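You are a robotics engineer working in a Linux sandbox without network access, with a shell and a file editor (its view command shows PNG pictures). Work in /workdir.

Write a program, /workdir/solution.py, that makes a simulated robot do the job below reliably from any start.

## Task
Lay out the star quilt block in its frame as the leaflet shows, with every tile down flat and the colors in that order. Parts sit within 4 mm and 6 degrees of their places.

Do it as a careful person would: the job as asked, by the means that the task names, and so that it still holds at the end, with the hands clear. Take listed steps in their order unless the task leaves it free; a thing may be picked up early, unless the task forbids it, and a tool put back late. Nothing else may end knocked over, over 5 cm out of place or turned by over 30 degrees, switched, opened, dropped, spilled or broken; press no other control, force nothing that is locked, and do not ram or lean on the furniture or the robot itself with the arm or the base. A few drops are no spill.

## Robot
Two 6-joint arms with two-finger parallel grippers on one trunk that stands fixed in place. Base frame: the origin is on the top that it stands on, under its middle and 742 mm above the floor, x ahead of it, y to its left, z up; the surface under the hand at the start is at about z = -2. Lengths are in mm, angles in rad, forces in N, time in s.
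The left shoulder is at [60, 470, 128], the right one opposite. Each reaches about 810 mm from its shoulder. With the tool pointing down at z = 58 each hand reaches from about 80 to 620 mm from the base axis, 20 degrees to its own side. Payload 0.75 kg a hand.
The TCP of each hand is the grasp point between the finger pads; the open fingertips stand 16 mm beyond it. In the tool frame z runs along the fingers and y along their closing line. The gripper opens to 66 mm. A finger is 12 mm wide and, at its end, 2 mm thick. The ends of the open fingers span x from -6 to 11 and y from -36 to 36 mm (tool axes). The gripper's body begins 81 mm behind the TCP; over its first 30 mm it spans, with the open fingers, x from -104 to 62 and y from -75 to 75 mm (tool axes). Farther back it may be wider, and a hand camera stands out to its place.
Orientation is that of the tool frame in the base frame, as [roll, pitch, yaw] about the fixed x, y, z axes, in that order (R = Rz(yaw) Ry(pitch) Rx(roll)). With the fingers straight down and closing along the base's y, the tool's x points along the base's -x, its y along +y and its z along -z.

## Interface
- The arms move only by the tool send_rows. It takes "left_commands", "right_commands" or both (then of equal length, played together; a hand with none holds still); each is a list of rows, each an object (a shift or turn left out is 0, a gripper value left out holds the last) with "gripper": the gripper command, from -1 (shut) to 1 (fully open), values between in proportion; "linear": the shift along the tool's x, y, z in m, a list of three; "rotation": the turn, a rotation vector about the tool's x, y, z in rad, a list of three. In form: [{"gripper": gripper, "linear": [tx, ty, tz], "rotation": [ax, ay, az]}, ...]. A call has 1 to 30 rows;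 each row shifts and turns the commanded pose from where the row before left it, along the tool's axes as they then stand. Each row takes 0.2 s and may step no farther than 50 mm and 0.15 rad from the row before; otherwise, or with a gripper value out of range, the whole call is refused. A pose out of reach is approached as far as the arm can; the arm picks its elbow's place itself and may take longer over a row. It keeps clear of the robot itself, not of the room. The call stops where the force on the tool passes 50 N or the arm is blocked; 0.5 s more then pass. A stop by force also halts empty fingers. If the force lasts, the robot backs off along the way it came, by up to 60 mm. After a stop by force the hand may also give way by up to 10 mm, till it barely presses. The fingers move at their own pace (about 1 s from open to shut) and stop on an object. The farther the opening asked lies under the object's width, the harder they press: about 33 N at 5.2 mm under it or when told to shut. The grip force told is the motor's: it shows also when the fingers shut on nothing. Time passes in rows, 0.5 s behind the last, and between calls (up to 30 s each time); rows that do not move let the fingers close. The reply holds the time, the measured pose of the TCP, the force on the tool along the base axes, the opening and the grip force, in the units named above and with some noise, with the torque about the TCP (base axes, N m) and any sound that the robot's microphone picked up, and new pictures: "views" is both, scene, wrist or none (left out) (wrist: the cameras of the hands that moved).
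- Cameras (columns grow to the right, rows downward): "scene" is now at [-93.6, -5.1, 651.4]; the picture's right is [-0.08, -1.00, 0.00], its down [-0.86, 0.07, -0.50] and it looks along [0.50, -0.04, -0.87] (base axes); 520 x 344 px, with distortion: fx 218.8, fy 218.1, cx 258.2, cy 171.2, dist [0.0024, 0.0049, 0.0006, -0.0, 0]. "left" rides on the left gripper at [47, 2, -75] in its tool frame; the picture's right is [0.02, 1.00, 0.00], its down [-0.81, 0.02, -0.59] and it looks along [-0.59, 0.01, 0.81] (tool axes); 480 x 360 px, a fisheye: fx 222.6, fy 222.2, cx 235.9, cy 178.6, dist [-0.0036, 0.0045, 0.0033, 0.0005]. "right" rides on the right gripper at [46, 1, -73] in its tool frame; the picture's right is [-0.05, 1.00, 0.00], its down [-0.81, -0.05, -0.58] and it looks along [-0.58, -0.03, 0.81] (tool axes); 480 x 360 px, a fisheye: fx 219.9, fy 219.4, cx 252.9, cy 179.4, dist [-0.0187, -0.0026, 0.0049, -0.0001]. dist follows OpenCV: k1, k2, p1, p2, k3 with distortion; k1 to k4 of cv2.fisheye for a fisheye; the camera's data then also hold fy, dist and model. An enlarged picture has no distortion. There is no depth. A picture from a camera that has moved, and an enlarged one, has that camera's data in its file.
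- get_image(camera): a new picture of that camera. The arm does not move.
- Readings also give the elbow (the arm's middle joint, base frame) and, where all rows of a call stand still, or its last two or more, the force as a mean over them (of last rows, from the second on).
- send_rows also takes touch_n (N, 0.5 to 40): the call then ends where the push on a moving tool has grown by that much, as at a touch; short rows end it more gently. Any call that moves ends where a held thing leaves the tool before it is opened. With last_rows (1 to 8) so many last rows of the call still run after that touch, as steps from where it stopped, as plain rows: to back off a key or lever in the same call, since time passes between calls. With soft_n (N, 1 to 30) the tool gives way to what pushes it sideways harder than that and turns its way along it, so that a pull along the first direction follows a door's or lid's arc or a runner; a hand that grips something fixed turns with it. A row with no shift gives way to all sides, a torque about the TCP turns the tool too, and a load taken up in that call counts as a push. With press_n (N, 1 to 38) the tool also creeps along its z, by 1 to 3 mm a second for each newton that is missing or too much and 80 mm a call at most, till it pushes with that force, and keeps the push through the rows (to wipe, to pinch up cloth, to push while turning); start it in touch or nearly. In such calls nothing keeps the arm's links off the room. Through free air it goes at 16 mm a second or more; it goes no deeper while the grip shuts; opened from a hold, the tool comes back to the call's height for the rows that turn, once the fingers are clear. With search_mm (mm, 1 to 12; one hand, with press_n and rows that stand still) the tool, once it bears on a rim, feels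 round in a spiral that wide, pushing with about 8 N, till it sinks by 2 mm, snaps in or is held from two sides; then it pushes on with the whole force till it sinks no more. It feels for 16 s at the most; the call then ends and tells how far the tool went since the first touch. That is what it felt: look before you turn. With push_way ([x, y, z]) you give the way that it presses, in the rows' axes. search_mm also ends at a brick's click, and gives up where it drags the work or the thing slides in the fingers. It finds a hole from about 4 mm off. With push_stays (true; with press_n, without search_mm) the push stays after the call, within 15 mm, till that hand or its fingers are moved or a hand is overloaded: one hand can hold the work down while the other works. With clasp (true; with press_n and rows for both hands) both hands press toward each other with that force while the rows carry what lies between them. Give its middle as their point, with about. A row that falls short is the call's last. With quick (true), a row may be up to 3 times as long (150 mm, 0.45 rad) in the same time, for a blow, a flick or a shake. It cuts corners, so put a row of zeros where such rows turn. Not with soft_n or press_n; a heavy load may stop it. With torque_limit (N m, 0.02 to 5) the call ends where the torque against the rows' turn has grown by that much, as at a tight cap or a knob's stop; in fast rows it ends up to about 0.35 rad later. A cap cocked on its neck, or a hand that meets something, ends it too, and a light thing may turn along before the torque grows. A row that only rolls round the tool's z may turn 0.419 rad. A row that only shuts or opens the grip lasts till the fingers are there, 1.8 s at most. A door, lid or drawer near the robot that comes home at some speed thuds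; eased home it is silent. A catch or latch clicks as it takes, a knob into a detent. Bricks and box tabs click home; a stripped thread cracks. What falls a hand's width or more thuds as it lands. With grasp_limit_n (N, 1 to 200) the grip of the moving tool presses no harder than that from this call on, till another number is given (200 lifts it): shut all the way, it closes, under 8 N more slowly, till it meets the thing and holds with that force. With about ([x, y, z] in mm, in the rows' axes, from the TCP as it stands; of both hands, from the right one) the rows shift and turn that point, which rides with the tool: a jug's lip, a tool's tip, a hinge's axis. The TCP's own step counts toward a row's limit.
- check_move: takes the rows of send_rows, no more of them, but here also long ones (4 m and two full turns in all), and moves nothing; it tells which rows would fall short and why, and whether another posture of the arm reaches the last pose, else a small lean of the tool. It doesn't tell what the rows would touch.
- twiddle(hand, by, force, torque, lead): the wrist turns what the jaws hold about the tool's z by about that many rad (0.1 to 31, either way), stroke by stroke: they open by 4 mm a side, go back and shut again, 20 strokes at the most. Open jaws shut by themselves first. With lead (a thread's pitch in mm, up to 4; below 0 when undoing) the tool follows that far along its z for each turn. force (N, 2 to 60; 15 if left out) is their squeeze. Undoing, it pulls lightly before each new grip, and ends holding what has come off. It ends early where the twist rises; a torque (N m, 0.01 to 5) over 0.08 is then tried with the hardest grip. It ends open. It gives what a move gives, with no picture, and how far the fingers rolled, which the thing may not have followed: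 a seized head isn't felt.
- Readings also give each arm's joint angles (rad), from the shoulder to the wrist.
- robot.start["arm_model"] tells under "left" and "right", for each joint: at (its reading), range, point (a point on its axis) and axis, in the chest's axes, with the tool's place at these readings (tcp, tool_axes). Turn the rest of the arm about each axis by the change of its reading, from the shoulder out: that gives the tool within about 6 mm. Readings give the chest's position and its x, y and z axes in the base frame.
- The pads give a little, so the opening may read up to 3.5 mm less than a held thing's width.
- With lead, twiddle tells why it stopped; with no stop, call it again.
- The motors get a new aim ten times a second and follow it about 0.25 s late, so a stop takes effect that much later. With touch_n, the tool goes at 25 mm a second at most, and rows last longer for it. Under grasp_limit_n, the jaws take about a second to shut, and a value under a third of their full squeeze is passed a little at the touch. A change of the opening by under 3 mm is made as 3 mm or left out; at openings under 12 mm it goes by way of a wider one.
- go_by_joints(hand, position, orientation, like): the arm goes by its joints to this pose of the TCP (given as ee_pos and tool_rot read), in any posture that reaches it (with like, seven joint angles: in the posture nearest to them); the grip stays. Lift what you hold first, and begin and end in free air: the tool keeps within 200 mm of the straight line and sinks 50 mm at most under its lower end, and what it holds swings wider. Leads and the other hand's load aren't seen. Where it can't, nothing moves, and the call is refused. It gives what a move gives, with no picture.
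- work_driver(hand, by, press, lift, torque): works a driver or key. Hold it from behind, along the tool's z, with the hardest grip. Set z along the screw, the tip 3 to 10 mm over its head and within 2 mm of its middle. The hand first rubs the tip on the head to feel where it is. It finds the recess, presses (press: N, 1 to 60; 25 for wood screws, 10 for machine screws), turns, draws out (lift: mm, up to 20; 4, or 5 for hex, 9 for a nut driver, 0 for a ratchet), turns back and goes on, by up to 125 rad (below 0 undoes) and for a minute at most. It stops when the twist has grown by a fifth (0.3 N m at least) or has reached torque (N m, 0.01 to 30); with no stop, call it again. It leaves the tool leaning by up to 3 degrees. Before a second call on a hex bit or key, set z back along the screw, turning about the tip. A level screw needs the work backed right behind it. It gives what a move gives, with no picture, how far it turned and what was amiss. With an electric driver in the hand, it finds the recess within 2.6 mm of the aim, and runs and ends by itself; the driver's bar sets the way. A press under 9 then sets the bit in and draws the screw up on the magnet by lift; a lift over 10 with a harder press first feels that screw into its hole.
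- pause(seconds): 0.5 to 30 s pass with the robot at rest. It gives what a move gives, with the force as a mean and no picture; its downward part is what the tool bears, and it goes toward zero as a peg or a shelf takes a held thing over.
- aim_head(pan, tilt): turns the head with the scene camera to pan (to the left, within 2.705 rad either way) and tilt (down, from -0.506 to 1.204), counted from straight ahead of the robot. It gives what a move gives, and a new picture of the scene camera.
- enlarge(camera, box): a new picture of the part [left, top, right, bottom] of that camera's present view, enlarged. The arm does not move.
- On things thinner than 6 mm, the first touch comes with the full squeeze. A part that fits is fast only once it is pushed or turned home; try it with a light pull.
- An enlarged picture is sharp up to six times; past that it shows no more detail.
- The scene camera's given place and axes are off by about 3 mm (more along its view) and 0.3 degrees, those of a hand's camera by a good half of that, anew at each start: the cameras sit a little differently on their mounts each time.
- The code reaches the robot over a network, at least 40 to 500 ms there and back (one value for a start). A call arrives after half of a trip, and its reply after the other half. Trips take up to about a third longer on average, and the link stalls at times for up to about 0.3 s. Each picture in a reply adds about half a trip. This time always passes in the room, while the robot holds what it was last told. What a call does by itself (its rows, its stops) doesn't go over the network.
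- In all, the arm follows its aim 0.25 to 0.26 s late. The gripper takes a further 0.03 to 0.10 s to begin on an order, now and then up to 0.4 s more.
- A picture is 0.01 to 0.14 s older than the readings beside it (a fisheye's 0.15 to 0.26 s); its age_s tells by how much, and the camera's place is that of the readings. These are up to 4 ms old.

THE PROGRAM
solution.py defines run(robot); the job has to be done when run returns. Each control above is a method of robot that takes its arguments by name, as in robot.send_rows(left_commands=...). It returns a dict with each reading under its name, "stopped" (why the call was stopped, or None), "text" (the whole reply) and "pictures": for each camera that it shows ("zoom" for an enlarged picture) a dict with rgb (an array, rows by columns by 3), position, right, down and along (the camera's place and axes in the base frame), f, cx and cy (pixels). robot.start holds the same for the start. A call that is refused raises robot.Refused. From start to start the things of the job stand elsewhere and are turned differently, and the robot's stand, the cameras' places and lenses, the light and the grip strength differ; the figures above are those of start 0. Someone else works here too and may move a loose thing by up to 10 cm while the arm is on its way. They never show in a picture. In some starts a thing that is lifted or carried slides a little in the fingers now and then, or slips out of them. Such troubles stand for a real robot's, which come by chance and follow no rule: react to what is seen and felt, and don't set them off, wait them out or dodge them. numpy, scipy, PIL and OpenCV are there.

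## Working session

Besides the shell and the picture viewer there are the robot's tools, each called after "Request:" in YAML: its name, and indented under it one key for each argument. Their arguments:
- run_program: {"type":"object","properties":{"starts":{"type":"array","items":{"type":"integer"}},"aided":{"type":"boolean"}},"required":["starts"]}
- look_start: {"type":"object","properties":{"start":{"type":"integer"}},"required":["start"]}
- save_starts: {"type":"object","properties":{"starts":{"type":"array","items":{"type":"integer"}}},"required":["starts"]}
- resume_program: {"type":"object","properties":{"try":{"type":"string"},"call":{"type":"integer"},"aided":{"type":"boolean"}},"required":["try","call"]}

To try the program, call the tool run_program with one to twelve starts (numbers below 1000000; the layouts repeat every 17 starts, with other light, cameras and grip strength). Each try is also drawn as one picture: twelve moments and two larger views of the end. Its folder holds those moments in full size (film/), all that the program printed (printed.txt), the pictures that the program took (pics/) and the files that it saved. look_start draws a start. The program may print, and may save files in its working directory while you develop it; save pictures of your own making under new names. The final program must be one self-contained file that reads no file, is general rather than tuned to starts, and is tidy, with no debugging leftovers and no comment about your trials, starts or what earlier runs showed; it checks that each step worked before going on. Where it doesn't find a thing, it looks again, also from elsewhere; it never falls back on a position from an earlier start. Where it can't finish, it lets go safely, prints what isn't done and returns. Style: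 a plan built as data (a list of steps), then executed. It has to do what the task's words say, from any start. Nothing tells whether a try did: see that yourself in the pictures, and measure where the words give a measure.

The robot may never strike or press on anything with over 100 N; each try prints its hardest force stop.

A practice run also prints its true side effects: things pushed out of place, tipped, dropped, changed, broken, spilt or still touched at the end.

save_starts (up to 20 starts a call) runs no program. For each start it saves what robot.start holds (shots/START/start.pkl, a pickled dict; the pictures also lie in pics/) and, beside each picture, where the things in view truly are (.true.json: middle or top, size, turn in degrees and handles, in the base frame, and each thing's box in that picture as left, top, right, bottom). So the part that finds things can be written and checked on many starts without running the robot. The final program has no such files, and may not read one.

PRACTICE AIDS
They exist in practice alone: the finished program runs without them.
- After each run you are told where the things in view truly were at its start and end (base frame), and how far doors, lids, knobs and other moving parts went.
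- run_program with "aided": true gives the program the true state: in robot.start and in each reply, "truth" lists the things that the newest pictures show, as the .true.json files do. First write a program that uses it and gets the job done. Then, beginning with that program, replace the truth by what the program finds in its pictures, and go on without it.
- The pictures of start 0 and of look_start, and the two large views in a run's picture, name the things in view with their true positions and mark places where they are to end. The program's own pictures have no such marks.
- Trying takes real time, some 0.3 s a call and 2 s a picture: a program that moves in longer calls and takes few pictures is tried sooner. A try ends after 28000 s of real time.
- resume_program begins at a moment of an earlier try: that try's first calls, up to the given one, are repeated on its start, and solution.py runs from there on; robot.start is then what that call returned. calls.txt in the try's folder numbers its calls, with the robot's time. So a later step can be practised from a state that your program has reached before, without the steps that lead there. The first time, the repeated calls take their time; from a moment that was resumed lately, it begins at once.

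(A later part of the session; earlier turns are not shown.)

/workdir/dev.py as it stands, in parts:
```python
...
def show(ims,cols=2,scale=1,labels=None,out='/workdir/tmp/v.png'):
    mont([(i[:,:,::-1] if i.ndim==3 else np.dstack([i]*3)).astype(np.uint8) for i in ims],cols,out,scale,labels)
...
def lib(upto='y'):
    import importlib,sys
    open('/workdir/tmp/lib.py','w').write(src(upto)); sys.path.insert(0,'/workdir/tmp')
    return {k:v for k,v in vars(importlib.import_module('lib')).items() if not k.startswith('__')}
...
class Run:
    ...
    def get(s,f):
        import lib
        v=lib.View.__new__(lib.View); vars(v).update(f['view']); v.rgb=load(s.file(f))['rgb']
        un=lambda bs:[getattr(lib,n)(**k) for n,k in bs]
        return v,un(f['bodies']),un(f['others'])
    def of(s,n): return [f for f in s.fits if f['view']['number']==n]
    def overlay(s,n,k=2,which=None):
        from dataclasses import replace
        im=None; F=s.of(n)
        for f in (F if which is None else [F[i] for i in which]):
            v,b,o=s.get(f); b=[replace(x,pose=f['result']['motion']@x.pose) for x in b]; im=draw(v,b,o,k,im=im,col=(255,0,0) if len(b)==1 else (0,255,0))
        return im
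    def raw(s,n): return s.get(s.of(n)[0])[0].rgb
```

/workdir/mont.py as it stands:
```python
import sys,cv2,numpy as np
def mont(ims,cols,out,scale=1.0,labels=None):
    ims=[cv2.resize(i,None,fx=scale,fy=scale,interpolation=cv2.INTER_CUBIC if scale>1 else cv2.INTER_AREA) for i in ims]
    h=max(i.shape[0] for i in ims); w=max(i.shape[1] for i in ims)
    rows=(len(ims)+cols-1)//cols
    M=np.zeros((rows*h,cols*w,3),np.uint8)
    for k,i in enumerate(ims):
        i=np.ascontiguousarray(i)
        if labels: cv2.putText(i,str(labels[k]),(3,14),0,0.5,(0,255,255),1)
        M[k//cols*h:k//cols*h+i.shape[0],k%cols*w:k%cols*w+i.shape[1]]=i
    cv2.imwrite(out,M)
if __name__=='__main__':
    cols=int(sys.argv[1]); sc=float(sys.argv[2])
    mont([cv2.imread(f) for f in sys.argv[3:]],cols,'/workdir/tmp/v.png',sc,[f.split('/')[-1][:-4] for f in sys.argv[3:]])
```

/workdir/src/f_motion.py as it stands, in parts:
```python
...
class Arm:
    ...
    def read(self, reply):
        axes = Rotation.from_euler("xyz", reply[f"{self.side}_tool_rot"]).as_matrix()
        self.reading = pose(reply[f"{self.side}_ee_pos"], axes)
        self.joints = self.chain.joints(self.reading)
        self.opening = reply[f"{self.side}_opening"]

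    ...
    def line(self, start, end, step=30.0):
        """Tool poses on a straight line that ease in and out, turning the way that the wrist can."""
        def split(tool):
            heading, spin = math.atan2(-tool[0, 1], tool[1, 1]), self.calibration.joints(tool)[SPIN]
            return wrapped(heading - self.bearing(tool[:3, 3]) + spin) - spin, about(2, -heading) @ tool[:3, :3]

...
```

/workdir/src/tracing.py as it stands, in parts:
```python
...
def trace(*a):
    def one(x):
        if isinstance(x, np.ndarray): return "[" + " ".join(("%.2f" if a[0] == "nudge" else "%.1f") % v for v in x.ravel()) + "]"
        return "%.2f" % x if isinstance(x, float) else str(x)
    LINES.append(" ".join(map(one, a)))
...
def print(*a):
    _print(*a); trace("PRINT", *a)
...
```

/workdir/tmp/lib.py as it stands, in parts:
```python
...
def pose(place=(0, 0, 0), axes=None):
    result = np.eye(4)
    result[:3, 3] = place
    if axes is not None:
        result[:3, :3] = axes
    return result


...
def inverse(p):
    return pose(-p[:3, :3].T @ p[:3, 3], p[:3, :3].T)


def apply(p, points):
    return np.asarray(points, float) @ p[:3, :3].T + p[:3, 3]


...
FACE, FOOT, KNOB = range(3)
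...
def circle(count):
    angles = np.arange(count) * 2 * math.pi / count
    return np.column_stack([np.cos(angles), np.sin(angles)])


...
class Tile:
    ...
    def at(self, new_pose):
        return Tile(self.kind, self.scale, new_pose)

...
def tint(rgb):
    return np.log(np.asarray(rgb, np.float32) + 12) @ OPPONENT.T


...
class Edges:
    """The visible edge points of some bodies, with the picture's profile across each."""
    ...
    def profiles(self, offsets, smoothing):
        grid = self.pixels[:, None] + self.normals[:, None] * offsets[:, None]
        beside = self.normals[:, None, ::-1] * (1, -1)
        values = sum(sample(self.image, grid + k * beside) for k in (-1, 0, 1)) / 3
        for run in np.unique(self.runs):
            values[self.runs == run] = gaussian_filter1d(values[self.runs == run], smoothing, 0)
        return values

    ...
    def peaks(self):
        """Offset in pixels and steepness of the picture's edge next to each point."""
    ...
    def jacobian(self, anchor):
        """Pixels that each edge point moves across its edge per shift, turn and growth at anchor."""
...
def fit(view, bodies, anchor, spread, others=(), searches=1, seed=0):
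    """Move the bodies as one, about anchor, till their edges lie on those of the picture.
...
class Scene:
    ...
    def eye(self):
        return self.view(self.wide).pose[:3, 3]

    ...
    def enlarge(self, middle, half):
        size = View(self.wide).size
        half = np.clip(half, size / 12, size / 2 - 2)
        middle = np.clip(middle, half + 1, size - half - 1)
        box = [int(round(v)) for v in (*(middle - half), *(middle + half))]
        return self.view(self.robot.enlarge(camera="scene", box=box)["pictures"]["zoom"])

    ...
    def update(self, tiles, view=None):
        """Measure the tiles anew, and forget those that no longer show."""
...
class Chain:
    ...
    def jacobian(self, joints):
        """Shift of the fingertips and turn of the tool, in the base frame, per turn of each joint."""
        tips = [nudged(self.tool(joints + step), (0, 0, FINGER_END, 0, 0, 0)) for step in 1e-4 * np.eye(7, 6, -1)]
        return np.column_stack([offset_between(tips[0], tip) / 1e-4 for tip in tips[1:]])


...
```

```bash
cd /workdir && cat > sm.py <<'E'
import sys,glob,re
def nums(s): return [float(x) for x in s.split()]
def br(l): return [nums(x) for x in re.findall(r'\[([^\]]*)\]',l)]
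for d in sorted(glob.glob('/workdir/runs/'+sys.argv[1])):
    L=open(d+'/trace.txt').read().split('=== MOVE'); print('##',d.split('/')[-1])
    for m in L[1:]:
        m=m.split('\n'); h=m[0].split(); o=[h[0][:3]+h[1][0],'c'+h[-1]]; odd=False
        q=[float(l.split('] ')[-1].split()[0]) for l in m if l.startswith(('hold','sight'))]
        s=[float(l.split('] ')[-1].split()[0]) for l in m if l.startswith('locate')]
        o.append('q%.2f s%.2f'%(min(q,default=0),min(s,default=0))); n=0; odd=min(q,default=0)<.5 or min(s,default=0)<.55
        for l in m:
            if l.startswith('nudge'): n+=1; last=br(l)[-1]
            if l.startswith('shut'): o.append('n%d'%n); n=0
            if l.startswith('gate'): o.append('g%d:%.1f/%.1f'%(n,*nums(' '.join(l.split()[1:3])))); n=0
            if l.startswith('entered'): o.append('e%.1f,%.1f'%(float(l.split()[1]),min(br(l)[0]))); n=0
            if l.startswith(('RETRY','PRINT','STOP','NOTE')): o.append(l[:5] if l[0]=='R' else l[:70]); odd=True
            if l.startswith('hold') and (max(map(abs,br(l)[0][:3]))>1.5 or max(map(abs,br(l)[0][3:]))>3): o.append('SLID'+str(br(l)[0])); odd=True
            if l.startswith('RESULT'): r=br(l)[0]; o.append('n%d -> %.1f %.1f %.1fd'%(n,r[0],r[1],r[5])+(' tilt%.1f'%max(map(abs,r[2:5])) if max(map(abs,r[2:5]))>.5 else '')); odd|=max(map(abs,r))>1.8
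        if odd or len(sys.argv)>2: print(' '.join(o))
E
python3 sm.py '016_start1[13]' all; python3 sm.py '016_start1[24]'; python3 -c "
from dev import *
globals().update(lib())
I=[]
for s in (11,12,13):
    R=Run(f'016_start{s}'); I.append(R.raw(R.fits[-1]['view']['number']))
show(I,3)"
```

```text
## 016_start11
squr c80 q0.73 s0.79 n1 g1:3.9/4.1 e3.9,3.2 n5 -> 0.8 0.5 -0.0d
squr c112 q0.76 s0.65 n6 g1:3.9/3.1 e2.8,1.9 n5 -> -1.6 0.1 0.3d
squl c151 q0.79 s0.81 n2 g1:3.9/3.0 e5.1,1.9 n5 -> -1.8 1.1 0.1d
squl c187 q0.84 s0.79 n3 g1:3.9/4.4 e4.2,6.1 n5 -> 0.0 1.1 0.2d
trir c222 q0.80 s0.78 n3 g3:2.9/2.1 e1.2,3.4 n5 -> -0.2 0.8 0.4d
tril c259 q0.83 s0.77 n1 g3:2.2/1.9 e1.3,3.8 n5 -> 0.3 0.5 0.0d
tril c294 q0.83 s0.85 n2 g5:2.3/2.2 e1.7,3.9 n5 -> -1.1 0.8 0.0d
trir c332 q0.81 s0.71 n1 g1:1.8/1.7 e1.2,5.2 n2 -> -0.4 0.1 -0.1d
navr c362 q0.64 s0.82 n2 g1:4.0/3.8 e3.5,3.8 n3 -> -1.1 -3.3 -3.7d tilt6.3
navr c394 q0.91 s0.70 n3 SLID[0.5, 0.1, -2.6, -1.2, 3.3, -0.2] g5:2.6/2.1 e2.8,2.4 SLID[0.0, -0.0, 1.6, -0.1, -2.6, 0.0] RETRY g4:2.6/2.3 e1.9,3.0 n5 -> -2.0 -5.1 -3.8d tilt8.2
navr c442 q0.80 s0.67 n1 SLID[0.0, -0.2, -2.8, -1.3, 5.4, -0.6] g2:3.4/3.3 e2.3,3.5 n1 -> -1.2 -2.0 -1.7d tilt4.5
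navr c471 q0.84 s0.71 n1 g1:4.2/2.0 e2.3,4.8 n4 -> -0.8 -0.1 0.5d
navl c502 q0.82 s0.77 n2 g2:2.9/2.1 e1.8,3.5 n5 -> -0.4 -0.5 0.4d
pinr c537 q0.87 s0.70 n2 g2:1.3/1.3 e1.1,1.9 n5 -> 1.6 0.4 0.2d
pinl c575 q0.88 s0.75 n2 g1:0.9/0.9 e0.2,4.6 n2 -> 0.1 0.1 0.0d
pinr c606 q0.68 s0.68 n2 g1:1.2/1.1 e1.3,3.0 n5 -> 2.2 0.0 0.3d
teal c640 q0.89 s0.75 n5 g1:1.0/0.9 e0.8,3.3 n2 -> 1.4 0.1 -0.5d
teal c675 q0.90 s0.73 n4 g6:1.3/1.0 e0.5,5.2 SLID[0.4, 0.2, 1.6, 1.8, -0.8, 0.1] n5 -> -0.5 -0.6 0.0d
yelr c716 q0.79 s0.57 n3 g3:-0.0/-0.5 e-0.6,1.7 n5 -> -0.4 0.7 -0.9d
yelr c752 q0.70 s0.64 n3 g11:1.4/0.8 e0.8,5.5 n5 -> 0.2 -1.2 0.3d
## 016_start13
squl c82 q0.82 s0.79 n5 g1:3.9/3.7 e4.3,2.1 n5 -> -0.3 -0.8 0.0d
squl c118 q0.79 s0.81 n3 g1:3.9/3.9 e3.7,5.5 n5 -> -0.2 -2.2 -0.1d
squr c153 q0.81 s0.75 n1 g1:3.9/2.8 e3.3,5.6 n2 -> -0.0 -0.6 -0.1d
squr c183 q0.80 s0.79 n1 g1:3.9/3.7 e4.9,4.3 n5 -> -1.5 2.8 0.2d
tril c216 q0.80 s0.79 n2 g1:2.7/2.1 e1.9,3.9 n4 -> 0.0 0.5 0.1d
trir c247 q0.82 s0.85 n4 g1:1.7/1.7 e1.6,4.2 n5 -> 0.6 0.3 0.1d
tril c283 q0.83 s0.82 n6 g1:-0.2/-0.1 e1.1,5.9 n5 -> -0.0 0.9 -0.8d
trir c321 q0.84 s0.79 n2 g4:2.3/2.0 e2.2,5.3 n5 -> 1.3 1.4 -0.4d
navr c357 q0.95 s0.83 n1 SLID[0.0, 0.0, 1.8, 0.3, -2.2, 0.1] g1:4.0/2.4 e2.8,4.6 n2 -> -0.0 -0.4 0.2d
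navl c387 q0.80 s0.74 n5 g1:3.0/2.7 e-0.3,5.7 n2 -> -0.0 0.5 0.0d
pinl c423 q0.89 s0.70 n4 g6:1.9/1.2 e1.0,3.2 n1 -> 0.3 -0.1 0.1d
pinr c459 q0.87 s0.82 n2 SLID[0.5, 0.7, 1.8, 0.1, -0.2, 0.4] g1:1.7/1.6 e-0.0,6.2 n5 -> 3.2 4.2 -3.2d tilt7.4
pinl c493 q0.65 s0.69 n4 SLID[1.3, -1.5, -2.8, -0.5, -0.7, 0.6] g6:1.8/1.8 e0.8,3.6 n4 -> -0.2 -0.9 -0.0d
teal c533 q0.59 s0.81 n5 g5:0.3/-0.1 e-0.5,4.7 n5 -> 4.1 1.1 -0.1d tilt5.0
teal c574 q0.70 s0.75 n3 g1:1.2/0.9 e0.7,3.2 SLID[-0.3, -0.9, -1.6, -2.3, -0.9, 0.9] n2 -> -0.0 -0.1 0.0d
teal c605 q0.68 s0.80 n2 g4:0.9/0.7 e-0.0,3.9 n4 -> 0.8 0.2 0.0d
yell c640 q0.75 s0.68 n1 SLID[-0.1, 0.0, 1.8, -1.4, -0.6, 0.7] g2:1.0/1.1 e-0.1,0.5 RETRY g3:1.0/0.6 e1.0,2.6 SLID[0.5, 0.5, 0.1, 3.6, -0.1, 1.3] n5 -> -0.5 0.3 -0.2d tilt2.0
yell c685 q0.75 s0.68 n6 SLID[0.3, -0.0, 1.1, -3.9, -0.2, -0.1] g5:1.5/1.1 e0.8,4.4 SLID[-0.1, 0.3, 0.8, 6.2, 1.5, -0.3] RETRY SLID[-0.3, -0.6, -2.7, -7.3, -2.0, 0.2] g2:1.5/1.6 e1.2,2.1 SLID[0.6, 0.5, 2.3, 3.7, -0.3, 0.1] RETRY g7:1.5/1.4 e0.6,3.5 n5 -> 0.3 0.8 1.2d tilt1.7
yelr c748 q0.65 s0.64 n1 SLID[0.3, -0.0, 0.8, -0.9, -6.6, 1.2] SLID[-0.5, 0.2, -0.2, 1.0, 3.2, -1.2] g2:-0.1/-0.4 e-0.1,2.0 n1 -> -1.2 0.4 0.1d tilt4.1
yell c777 q0.69 s0.57 n2 g2:0.6/0.3 e-0.6,2.2 SLID[-0.1, 0.0, 1.8, 1.8, -1.9, -0.0] RETRY g3:0.6/0.5 e-0.5,1.5 n2 -> -0.2 1.8 -0.5d tilt7.9
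yell c817 q0.80 s0.56 n2 g3:2.0/1.5 e1.1,3.5 n5 -> -0.0 -1.1 0.4d
## 016_start12
navr c392 q0.87 s0.77 n1 SLID[0.5, 0.1, 1.8, 0.0, 0.1, 0.4] g1:3.1/2.7 e2.1,4.1 n5 -> -0.4 -1.4 0.4d
teal c521 q0.65 s0.67 n1 g2:1.0/1.0 e0.7,4.1 SLID[-0.5, -0.9, 2.9, -4.0, 5.4, 1.8] RETRY SLID[1.0, 1.2, -2.9, 4.9, -6.6, -2.1] g2:1.0/1.2 e0.7,5.1 n2 -> -0.5 0.6 -1.0d tilt1.0
yelr c560 q0.66 s0.62 n1 g1:0.8/0.6 e0.6,3.5 SLID[-0.3, 0.2, 1.6, -0.1, 3.2, 0.0] RETRY g8:0.8/0.3 e0.6,1.6 n2 -> 1.0 -2.9 -2.5d tilt4.4
yelr c605 q0.72 s0.60 n1 SLID[0.2, 0.0, -4.3, 1.4, 5.2, -0.1] g3:1.7/1.3 e1.0,1.8 n5 -> -1.0 -0.8 0.6d
yell c640 q0.56 s0.48 n2 SLID[-0.0, -0.7, 2.2, -0.8, -0.6, -0.0] g4:0.1/-0.1 e-0.4,-1.3 RETRY g3:0.1/0.2 e-1.2,0.9 n5 -> 1.4 0.9 -1.5d
## 016_start14
squr c118 q0.85 s0.85 n2 SLID[0.2, 0.1, -3.3, -0.4, -1.3, 0.5] g1:3.9/3.8 e3.1,4.6 n5 -> -0.7 -1.6 0.1d
squr c179 q0.81 s0.86 n3 SLID[0.2, 0.2, -2.3, 0.3, 0.0, -0.1] g1:3.9/2.5 e2.2,4.2 n4 -> 0.7 0.3 -0.4d
tril c216 q0.80 s0.81 n1 SLID[0.1, 0.1, 0.1, 0.1, -0.1, -5.1] g2:2.8/2.6 e2.1,3.6 n5 -> 0.2 0.6 -0.1d
tril c250 q0.81 s0.77 n1 SLID[-0.2, 1.1, 2.5, 4.3, 5.1, -135.0] PRINT Looking again, as the place is out of the left arm's reach. PRINT Not done: the place is out of the left arm's reach.
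```

View /workdir/tmp/v.png

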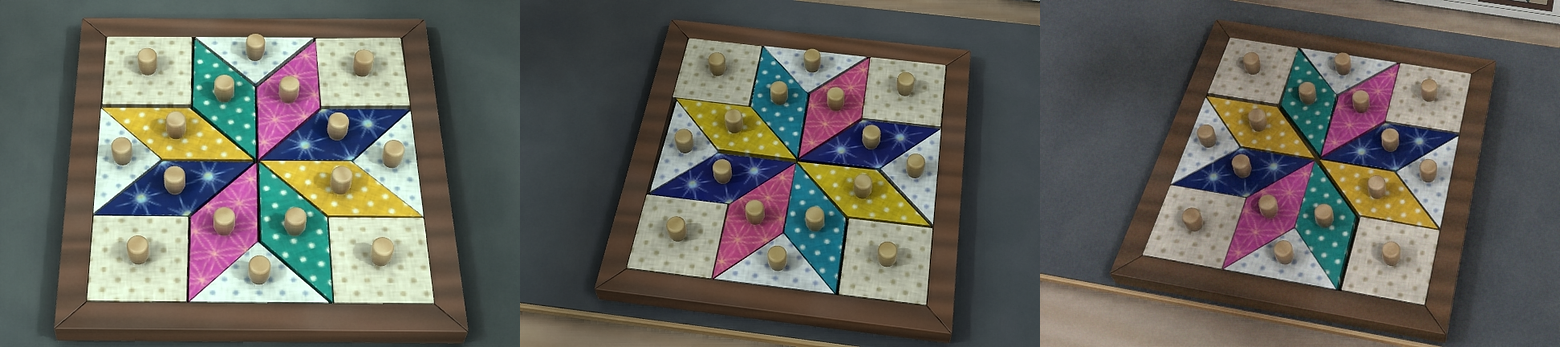

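```bash
cd /workdir && export OMP_NUM_THREADS=1 && grep -A22 "call 250" runs/016_start14/trace.txt | grep -E "^(sight|hold)" ; grep -B12 -m1 "call 394" runs/016_start11/trace.txt | grep -E "seen navy|locate"; grep -A30 "call 521" runs/016_start12/trace.txt | grep -E "^hold"; grep -A6 "call 394" runs/016_start11/trace.txt | grep sight
```

```text
sight [-0.1 -1.3 0.2 0.0 -0.2 0.0] 0.89 # 79
sight [0.4 0.2 -0.6 0.0 0.2 0.1] 0.88 # 80
hold [-0.2 0.0 -0.0 -0.1 0.2 -0.0] sd [0.1 0.1 0.3 0.5 0.4 0.2] 0.81 12.10 # 81
hold [-0.2 1.1 2.5 4.3 5.1 -135.0] sd [0.2 0.1 0.9 1.0 1.0 0.3] 0.84 12.10 # 82
seen navy [-1.8 -3.6 4.9 2.2 -6.4 -3.6] 0.73
hold [-0.3 0.0 0.7 -0.1 -0.2 -0.0] sd [0.1 0.1 0.3 0.5 0.5 0.2] 0.89 11.20 # 138
hold [-0.1 0.0 -0.1 0.1 0.2 -0.1] sd [0.1 0.1 0.3 0.3 0.3 0.1] 0.98 11.20 # 139
hold [0.0 -0.2 0.3 -0.0 0.0 0.1] sd [0.1 0.1 0.2 0.3 0.3 0.1] 0.99 11.20 # 140
hold [-0.5 -0.9 2.9 -4.0 5.4 1.8] sd [0.2 0.2 0.5 0.7 0.6 0.3] 0.72 11.20 # 141
hold [1.0 1.2 -2.9 4.9 -6.6 -2.1] sd [0.1 0.1 0.4 0.6 0.7 0.2] 0.77 11.20 # 142
sight [-0.2 3.0 -3.2 -1.5 2.4 3.5] 0.91 # 107
sight [-0.2 0.3 -0.3 0.3 0.6 0.4] 0.94 # 108
```

```bash
cd /workdir && export OMP_NUM_THREADS=1 && python3 -c "
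from dev import *
globals().update(lib())
A=Run('016_start14'); B_=Run('016_start12'); C=Run('016_start11')
print([round(f['result']['quality'],2) for f in B_.of(141)])
F=C.of(106); w=[i for i,f in enumerate(F) if f['bodies'][0][1]['kind']=='navy']; print([round(F[i]['result']['quality'],2) for i in w])
show([A.overlay(82,2,[0])[100:540,200:800],B_.overlay(140,2,[0])[100:540,200:800],B_.overlay(141,2,[0])[100:540,200:800],C.overlay(106,2,[w[-1]])[60:500,400:1000]],2)"
```

```text
[np.float64(0.55), np.float64(0.61), np.float64(0.63), np.float64(0.66), np.float64(0.72), np.float64(0.71), np.float64(0.49), np.float64(0.65), np.float64(0.48)]
[np.float64(0.62), np.float64(0.56), np.float64(0.48), np.float64(0.5), np.float64(0.48), np.float64(0.72), np.float64(0.73), np.float64(0.51)]
```

View /workdir/tmp/v.png

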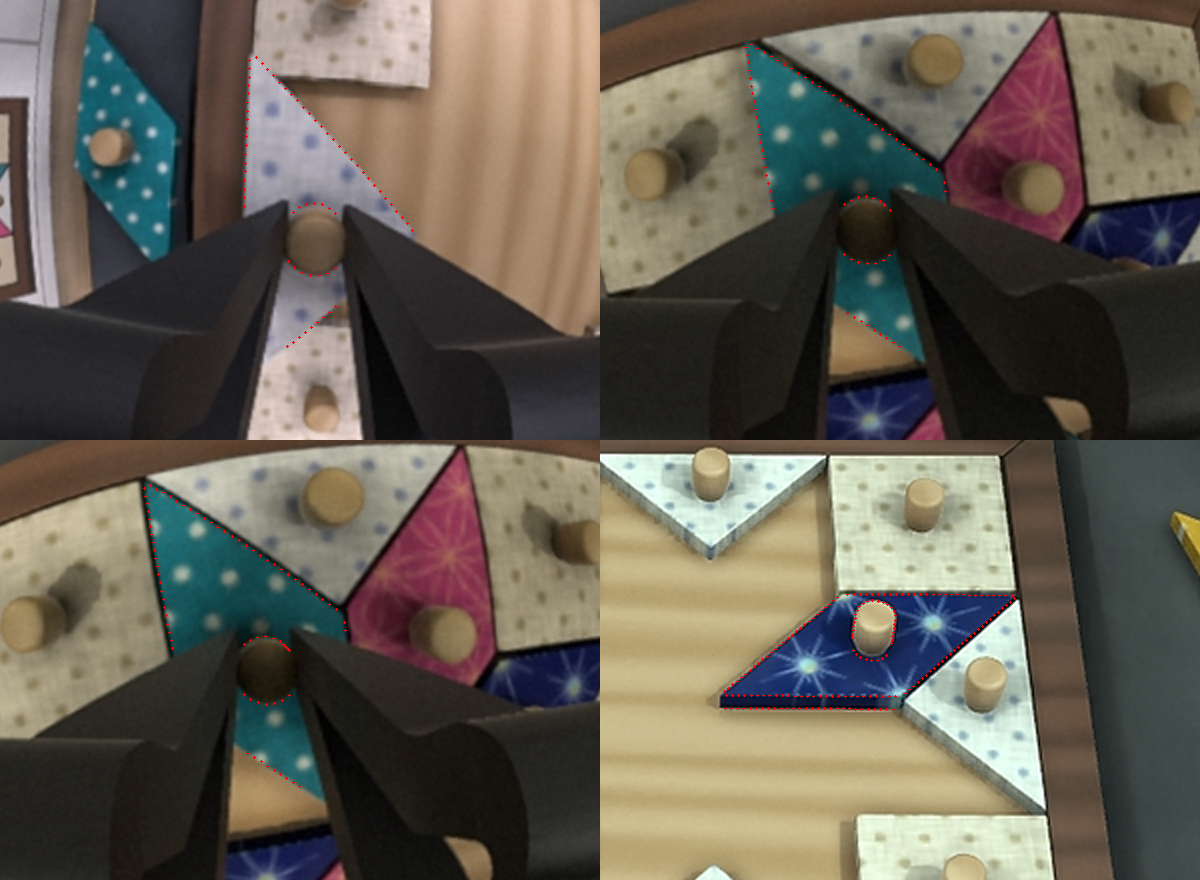

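```bash
cd /workdir && cp solution.py tmp/sol_016.py && cat > solution.py <<'E'
def run(robot):
    for box in ([215,130,290,190],[215,40,290,110]):
        r=robot.enlarge(camera='scene',box=box)
        for t in r['truth']:
            if 'tile' not in t['name']: print({k:v for k,v in t.items() if k!='box'})
    print([t['size'] for t in robot.start['truth']][::4])
E
```

```text
(no output)
```

Request:
run_program:
  starts: [6,8]
  aided: true

```text
start 6: the program ran to its end; ended at 1 s after 2 calls; force stops 0; side effects: none; picture: runs/017_start6/film.png
truly, at the start (base frame, mm): diamond tile middle [526.0, -237.0, 18.0], turned 114.0 degrees; diamond tile middle [147.0, -12.0, 8.0], turned 129.0 degrees; diamond tile middle [430.0, 144.0, 18.0], turned 106.0 degrees; diamond tile middle [121.0, -277.0, 8.0], turned 31.0 degrees; diamond tile middle [402.0, -271.0, 18.0], turned 153.0 degrees; diamond tile middle [347.0, 145.0, 18.0], turned 44.0 degrees; diamond tile middle [256.0, 182.0, 18.0], turned 31.0 degrees; diamond tile middle [470.0, -252.0, 18.0], turned -55.0 degrees; triangle tile middle [244.0, 302.0, 18.0], turned -29.0 degrees; triangle tile middle [367.0, 270.0, 18.0], turned -13.0 degrees; triangle tile middle [423.0, -447.0, 18.0], turned 159.0 degrees; triangle tile middle [500.0, -386.0, 18.0], turned 94.0 degrees; square tile middle [119.0, 337.0, 8.0], turned 114.0 degrees; square tile middle [427.0, 375.0, 15.0], turned 47.0 degrees; square tile middle [363.0, -499.0, 14.0], turned 78.0 degrees; square tile middle [576.0, -408.0, 18.0], turned 48.0 degrees
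truly, at the end (base frame, mm): diamond tile middle [526.0, -237.0, 18.0], turned 114.0 degrees; diamond tile middle [147.0, -12.0, 8.0], turned 129.0 degrees; diamond tile middle [430.0, 144.0, 18.0], turned 106.0 degrees; diamond tile middle [121.0, -277.0, 8.0], turned 31.0 degrees; diamond tile middle [402.0, -271.0, 18.0], turned 153.0 degrees; diamond tile middle [347.0, 145.0, 18.0], turned 44.0 degrees; diamond tile middle [256.0, 182.0, 18.0], turned 31.0 degrees; diamond tile middle [470.0, -252.0, 18.0], turned -55.0 degrees; triangle tile middle [244.0, 302.0, 18.0], turned -29.0 degrees; triangle tile middle [367.0, 270.0, 18.0], turned -13.0 degrees; triangle tile middle [423.0, -447.0, 18.0], turned 159.0 degrees; triangle tile middle [500.0, -386.0, 18.0], turned 94.0 degrees; square tile middle [119.0, 337.0, 8.0], turned 114.0 degrees; square tile middle [427.0, 375.0, 15.0], turned 47.0 degrees; square tile middle [363.0, -499.0, 14.0], turned 78.0 degrees; square tile middle [576.0, -408.0, 18.0], turned 48.0 degrees
[[101.0, 42.0, 22.0], [101.0, 42.0, 22.0], [77.0, 39.0, 22.0], [55.0, 55.0, 22.0]]

start 8: the program ran to its end; ended at 1 s after 2 calls; force stops 0; side effects: none; picture: runs/017_start8/film.png
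truly, at the start (base frame, mm): diamond tile middle [407.0, -156.0, 17.0], turned -83.0 degrees; diamond tile middle [302.0, 344.0, 17.0], turned -48.0 degrees; diamond tile middle [482.0, -182.0, 17.0], turned 116.0 degrees; diamond tile middle [110.0, -140.0, 8.0], turned 140.0 degrees; diamond tile middle [550.0, 94.0, 17.0], turned 88.0 degrees; diamond tile middle [389.0, 257.0, 17.0], turned 102.0 degrees; diamond tile middle [331.0, -165.0, 17.0], turned 117.0 degrees; diamond tile middle [476.0, 256.0, 17.0], turned 96.0 degrees; triangle tile middle [412.0, 426.0, 17.0], turned 48.0 degrees; triangle tile middle [502.0, 472.0, 11.0], turned 68.0 degrees; triangle tile middle [325.0, -290.0, 17.0], turned -80.0 degrees; triangle tile middle [385.0, -295.0, 17.0], turned 80.0 degrees; square tile middle [339.0, 458.0, 17.0], turned -161.0 degrees; square tile middle [630.0, 469.0, 8.0], turned -100.0 degrees; square tile middle [180.0, -366.0, 8.0], turned 143.0 degrees; square tile middle [467.0, -351.0, 17.0], turned 177.0 degrees
truly, at the end (base frame, mm): diamond tile middle [407.0, -156.0, 17.0], turned -83.0 degrees; diamond tile middle [302.0, 344.0, 17.0], turned -48.0 degrees; diamond tile middle [482.0, -182.0, 17.0], turned 116.0 degrees; diamond tile middle [110.0, -140.0, 8.0], turned 140.0 degrees; diamond tile middle [550.0, 94.0, 17.0], turned 88.0 degrees; diamond tile middle [389.0, 257.0, 17.0], turned 102.0 degrees; diamond tile middle [331.0, -165.0, 17.0], turned 117.0 degrees; diamond tile middle [476.0, 256.0, 17.0], turned 96.0 degrees; triangle tile middle [412.0, 426.0, 17.0], turned 48.0 degrees; triangle tile middle [502.0, 472.0, 11.0], turned 68.0 degrees; triangle tile middle [325.0, -290.0, 17.0], turned -80.0 degrees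; triangle tile middle [385.0, -295.0, 17.0], turned 80.0 degrees; square tile middle [339.0, 458.0, 17.0], turned -161.0 degrees; square tile middle [630.0, 469.0, 8.0], turned -100.0 degrees; square tile middle [180.0, -366.0, 8.0], turned 143.0 degrees; square tile middle [467.0, -351.0, 17.0], turned 177.0 degrees
[[117.0, 48.0, 26.0], [117.0, 48.0, 26.0], [89.0, 45.0, 26.0], [64.0, 64.0, 26.0]]
```

```bash
cd /workdir && export OMP_NUM_THREADS=1 && cat > t22.py <<'E'
from dev import *
globals().update(lib())
import lib as B
for s in (11,12,13):
    R=Run(f'016_start{s}'); eye=R.fits[-1]['view']['pose'][:3,3]
    F=[f for f in R.fits if f['view']['fisheye'] and f['bodies'][0][0]=='Frame' and 4<len(f['bodies'])<12][::2]
    D=[(f,*R.get(f)) for f in F]
    def score(dz,dx=0):
        c=0; zs=[]
        for f,v,b,o in D:
            M=f['result']['motion']
            b=[b[0]]+[t.at(pose((t.place-eye)*dz/(t.place-eye)[2]+(dx,0,0))@t.pose) for t in b[1:]]
            b=[replace(x,pose=M@x.pose) for x in b]
            r=fit(v,b,f['anchor'],(1,1,1,.005,.005,.005),o,0); c+=r.support; zs.append(r.motion[:3,3]+(r.motion[:3,:3]-np.eye(3))@f['anchor'][:3,3])
        return '%.3f'%(c/len(D))
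    print(s,len(D))
    for dx in (-.5,0,.5): print(dx,[score(dz,dx) for dz in (-1,0,.5,1,1.5,2)])
E
python3 t22.py; python3 - <<'E'
import re,numpy as np
for s in (11,12,13,14):
    L=open(f'/workdir/runs/016_start{s}/trace.txt').read().split('=== MOVE')[1:]; o=[]
    for m in L:
        m=m.split('entered')
        if len(m)<2: continue
        z=[float(l.split('[')[-1].split()[2])+1.2 for l in m[-1].split('\n') if l.startswith('nudge')]
        o.append(m[0].split()[0][:2]+m[0].split()[1][0]+'%.1f'%min(z,default=9))
    print(s,*o)
E
```

```text
11 16
-0.5 ['0.738', '0.773', '0.804', '0.805', '0.779', '0.736']
0 ['0.719', '0.773', '0.811', '0.815', '0.810', '0.780']
0.5 ['0.692', '0.760', '0.802', '0.816', '0.814', '0.801']
12 11
-0.5 ['0.790', '0.795', '0.802', '0.788', '0.741', '0.673']
0 ['0.775', '0.812', '0.827', '0.808', '0.791', '0.740']
0.5 ['0.748', '0.805', '0.834', '0.832', '0.809', '0.779']
13 11
-0.5 ['0.771', '0.824', '0.835', '0.812', '0.777', '0.700']
0 ['0.759', '0.813', '0.843', '0.841', '0.824', '0.748']
0.5 ['0.708', '0.783', '0.829', '0.840', '0.839', '0.808']
11 sqr1.5 sqr2.1 sql1.2 sql0.9 trr1.4 trl1.1 trl0.6 trr1.5 nar1.0 nar2.0 nar1.9 nar1.7 nal0.5 pir1.7 pil1.4 pir1.9 tel1.3 tel2.6 yer1.9 yer1.4
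12 sqr1.6 sql1.4 sqr1.6 sql1.5 trl1.3 trl1.8 trr1.2 trr1.9 nal2.1 nar0.7 pil1.4 pir1.5 ter1.8 tel1.7 yer2.1 yer2.9 yel3.2
13 sql1.7 sql1.1 sqr1.3 sqr0.6 trl0.9 trr0.9 trl-0.0 trr1.2 nar1.7 nal0.4 pil0.6 pir1.1 pil0.5 tel0.6 tel-0.1 tel1.3 yel3.0 yel1.6 yer1.4 yel2.0 yel0.8
14 sql1.8 sqr1.8 sql1.5 sqr1.1 trl1.2
```

```bash
cd /workdir && export OMP_NUM_THREADS=1 && cat > t23.py <<'E'
from dev import *
globals().update(lib())
import lib as B,sys
for s in sys.argv[1:]:
    R=Run(s); eye=R.fits[-1]['view']['pose'][:3,3]; old=s.startswith('016')
    F=[f for f in R.fits if f['view']['fisheye'] and f['bodies'][0][0]=='Frame' and 2<len(f['bodies'])<11]
    names=['inner','outer','footz','outfootz','tilez','bright px','tilegrow','thick','knobh']
    H=np.zeros((9,9)); g=np.zeros(9)
    for f in F:
        v,b,o=R.get(f); M=f['result']['motion']
        b=[b[0]]+[t.at(pose((t.place-eye)*.8*old/(t.place-eye)[2])@t.pose) for t in b[1:]]
        b=[replace(x,pose=M@x.pose) for x in b]; r=fit(v,b,f['anchor'],(1,1,1,.005,.005,.005),o,0); b=[replace(x,pose=r.motion@x.pose) for x in b]
        e=Edges(v,b,b+o); off,sl=e.peaks(); J=e.jacobian(pose(b[0].pose[:3,3],b[0].pose[:3,:3]))[:,:6]
        P=apply(inverse(b[0].pose),e.points)/b[0].scale; fr=e.runs<100; m=abs(P[:,:2]).max(1); out=np.sign(P[:,:2])*(abs(P[:,:2])>=m[:,None]-1e-6); Jo=(J[:,:2]*out).sum(1)
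        pr=tint(e.profiles(np.array([-2.,2.]),1))[...,0]; pol=np.tanh((pr[:,0]-pr[:,1])*2)
        ray=(e.points-eye)@b[0].pose[:3,:3]; ray/=ray[:,2:]
        own=np.array([x.pose[:3,3] for x in b])[e.runs//100]; arm=(e.points-own)@b[0].pose[:3,:3]
        G=np.c_[Jo*(fr&(m<110)),Jo*(fr&(m>110)),J[:,2]*(fr&(abs(P[:,2])<.1)),J[:,2]*(fr&(P[:,2]<-3)),(J[:,:3]*ray).sum(1)*~fr,pol,(J[:,:2]*arm[:,:2]).sum(1)*~fr/100,-J[:,2]*(~fr&(e.parts==FOOT)),J[:,2]*(~fr&(arm[:,2]>12))]
        w=2*e.weights*sl**2/(sl**2+.04**2)/(1+(off/1.)**2)**2; Jc=e.jacobian(f['anchor'])[:,:6]
        A=np.linalg.inv(Jc.T@(Jc*w[:,None])+np.diag(1/np.array((1,1,1,.005,.005,.005))**2)); C=G.T@(Jc*w[:,None])
        H+=G.T@(G*w[:,None])-C@A@C.T; g+=G.T@(w*off)-C@A@Jc.T@(w*off)
    x=np.linalg.solve(H+np.eye(9),g); print(s,'%.2f'%b[0].scale,' '.join('%s %.2f'%z for z in zip(names,x)))
E
python3 t23.py 016_start11 016_start12 016_start13 016_start14
```

```text
016_start11 1.03 inner -0.06 outer -0.19 footz -0.40 outfootz 0.00 tilez -0.07 bright px 0.12 tilegrow -0.09 thick 0.04 knobh -0.14
016_start12 0.96 inner -0.10 outer -0.21 footz -0.25 outfootz 0.00 tilez -0.48 bright px 0.07 tilegrow 0.01 thick 0.03 knobh 0.01
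016_start13 1.04 inner 0.18 outer 0.01 footz -0.36 outfootz 0.00 tilez -0.04 bright px -0.00 tilegrow -0.02 thick 0.07 knobh -0.03
016_start14 1.02 inner -0.05 outer -0.28 footz -0.45 outfootz 0.00 tilez -0.43 bright px 0.09 tilegrow -0.44 thick 0.29 knobh 0.07
```

```bash
cd /workdir && cat > t24.py <<'E'
import sys,glob,re,numpy as np
np.set_printoptions(precision=2,suppress=True,linewidth=170)
def br(l): return [[float(y) for y in x.split()] for x in re.findall(r'\[([^\]]*)\]',l)]
D=[];G=[]
for d in sorted(glob.glob('/workdir/runs/'+sys.argv[1])):
    free=True; first=True
    for l in open(d+'/trace.txt'):
        if l.startswith('gate'): free=False
        if l.startswith('glide'): free=first=True; G.append(br(l)[0])
        if l.startswith('nudge') and free: D.append(np.r_[np.ravel(br(l)),first]); first=False
D=np.array(D); print(len(D)); T,M,E,F=D[:,:6],D[:,6:12],D[:,12:18],D[:,18]>0
for j,n in enumerate('waist shoulder elbow roll pitch spin'.split()):
    o=[n.ljust(8)]
    for a,b in ((-9,-.4),(-.4,-.004),(-.004,.004),(.004,.4),(.4,9)):
        m=(T[:,j]>a)&(T[:,j]<=b); o.append('%3d %5.2f±%.2f'%(m.sum(),M[m,j].mean(),M[m,j].std()) if m.sum()>2 else ' '*14)
    print(' | '.join(o))
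print('first',E[F].mean(0),E[F].std(0)); print('later',E[~F].mean(0),E[~F].std(0)); print('glide',np.mean(G,0),np.std(G,0))
print(np.corrcoef(M.T))
E
python3 t24.py '016*'
```

```text
332
waist    |   5 -0.07±0.08 | 100 -0.01±0.12 | 104  0.00±0.03 | 114 -0.02±0.13 |   9 -0.02±0.14
shoulder |  10  0.25±0.18 |  85  0.01±0.18 |  59 -0.00±0.06 |  80  0.05±0.17 |  98 -0.05±0.20
elbow    |  12  0.29±0.30 |   4  0.23±0.09 | 306  0.03±0.11 |                |  10  0.09±0.22
roll     |  18  0.09±0.36 |                | 288  0.00±0.12 |   6 -0.00±0.14 |  18 -0.16±0.23
pitch    | 119 -0.05±0.27 |  50 -0.01±0.25 | 107 -0.07±0.18 |  35 -0.07±0.18 |  21 -0.16±0.29
spin     |  31 -0.01±0.18 |  59  0.01±0.19 | 146 -0.01±0.10 |  66  0.07±0.20 |  30 -0.10±0.21
first [-0.05 -0.01 -0.62 -0.07  0.17 -0.  ] [1.04 0.97 1.36 0.39 0.39 0.24]
later [-0.14  0.06 -0.35 -0.02  0.11  0.02] [0.82 0.8  1.21 0.37 0.41 0.23]
glide [-0.46  0.18 -1.23  0.02  0.08  0.03] [1.21 1.3  1.72 0.27 0.28 0.21]
[[ 1.    0.02 -0.01 -0.17 -0.04  0.34]
 [ 0.02  1.   -0.32 -0.01  0.28 -0.  ]
 [-0.01 -0.32  1.    0.07 -0.33 -0.01]
 [-0.17 -0.01  0.07  1.   -0.05 -0.35]
 [-0.04  0.28 -0.33 -0.05  1.   -0.  ]
 [ 0.34 -0.   -0.01 -0.35 -0.    1.  ]]
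```

```bash
cd /workdir && cat > t25.py <<'E'
import sys,glob,re,numpy as np,cv2
def br(l): return [[float(y) for y in x.split()] for x in re.findall(r'\[([^\]]*)\]',l)]
im=np.full((600,1200,3),255,np.uint8); cols=[(255,0,0),(0,0,255),(0,160,0),(0,0,0),(200,0,200),(0,160,220),(160,160,0),(120,120,120)]; k=0
P=np.array([(-0.28, -1.9, -1.0, -0.15, -0.4, -0.35), (0.28, -0.33, 0.05, 0.15, -0.05, 0.35)])
for d in sorted(glob.glob('/workdir/runs/'+sys.argv[1])):
    ex={'l':np.zeros((2,6)),'r':np.zeros((2,6))}
    for l in open(d+'/trace.txt'):
        if l.startswith('==='): h=l.split()[3][0]; held=False
        if l.startswith('shut'): held=True
        if l.startswith('gate'): free=False
        if l.startswith('glide'): free=True
        if l.startswith('nudge') and free:
            t,m,_=map(np.array,br(l)); L=P+ex[h]; lead=np.where(t>0,L[1],np.where(t<0,L[0],L.mean(0)))-m
            ex[h]+=.4*np.clip(-m,-.46,.46)*[t<0,t>0]
            for j in range(6):
                if held: cv2.circle(im,(int(j%3*400+200+np.clip(t[j]+m[j],-1.3,1.3)*150),int(j//3*300+150-(lead[j]-P[:,j].mean())*110)),2,cols[k+(h=='r')],-1)
    k+=2
for j in range(6):
    x,y=j%3*400+200,j//3*300+150; cv2.line(im,(x,y-140),(x,y+140),(200,200,200))
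    for p in P[:,j]-P[:,j].mean(): cv2.line(im,(x-150,int(y-p*110)),(x+150,int(y-p*110)),(200,200,200))
cv2.imwrite('tmp/v.png',im)
E
python3 t25.py '016*'
```

```text
(no output)
```

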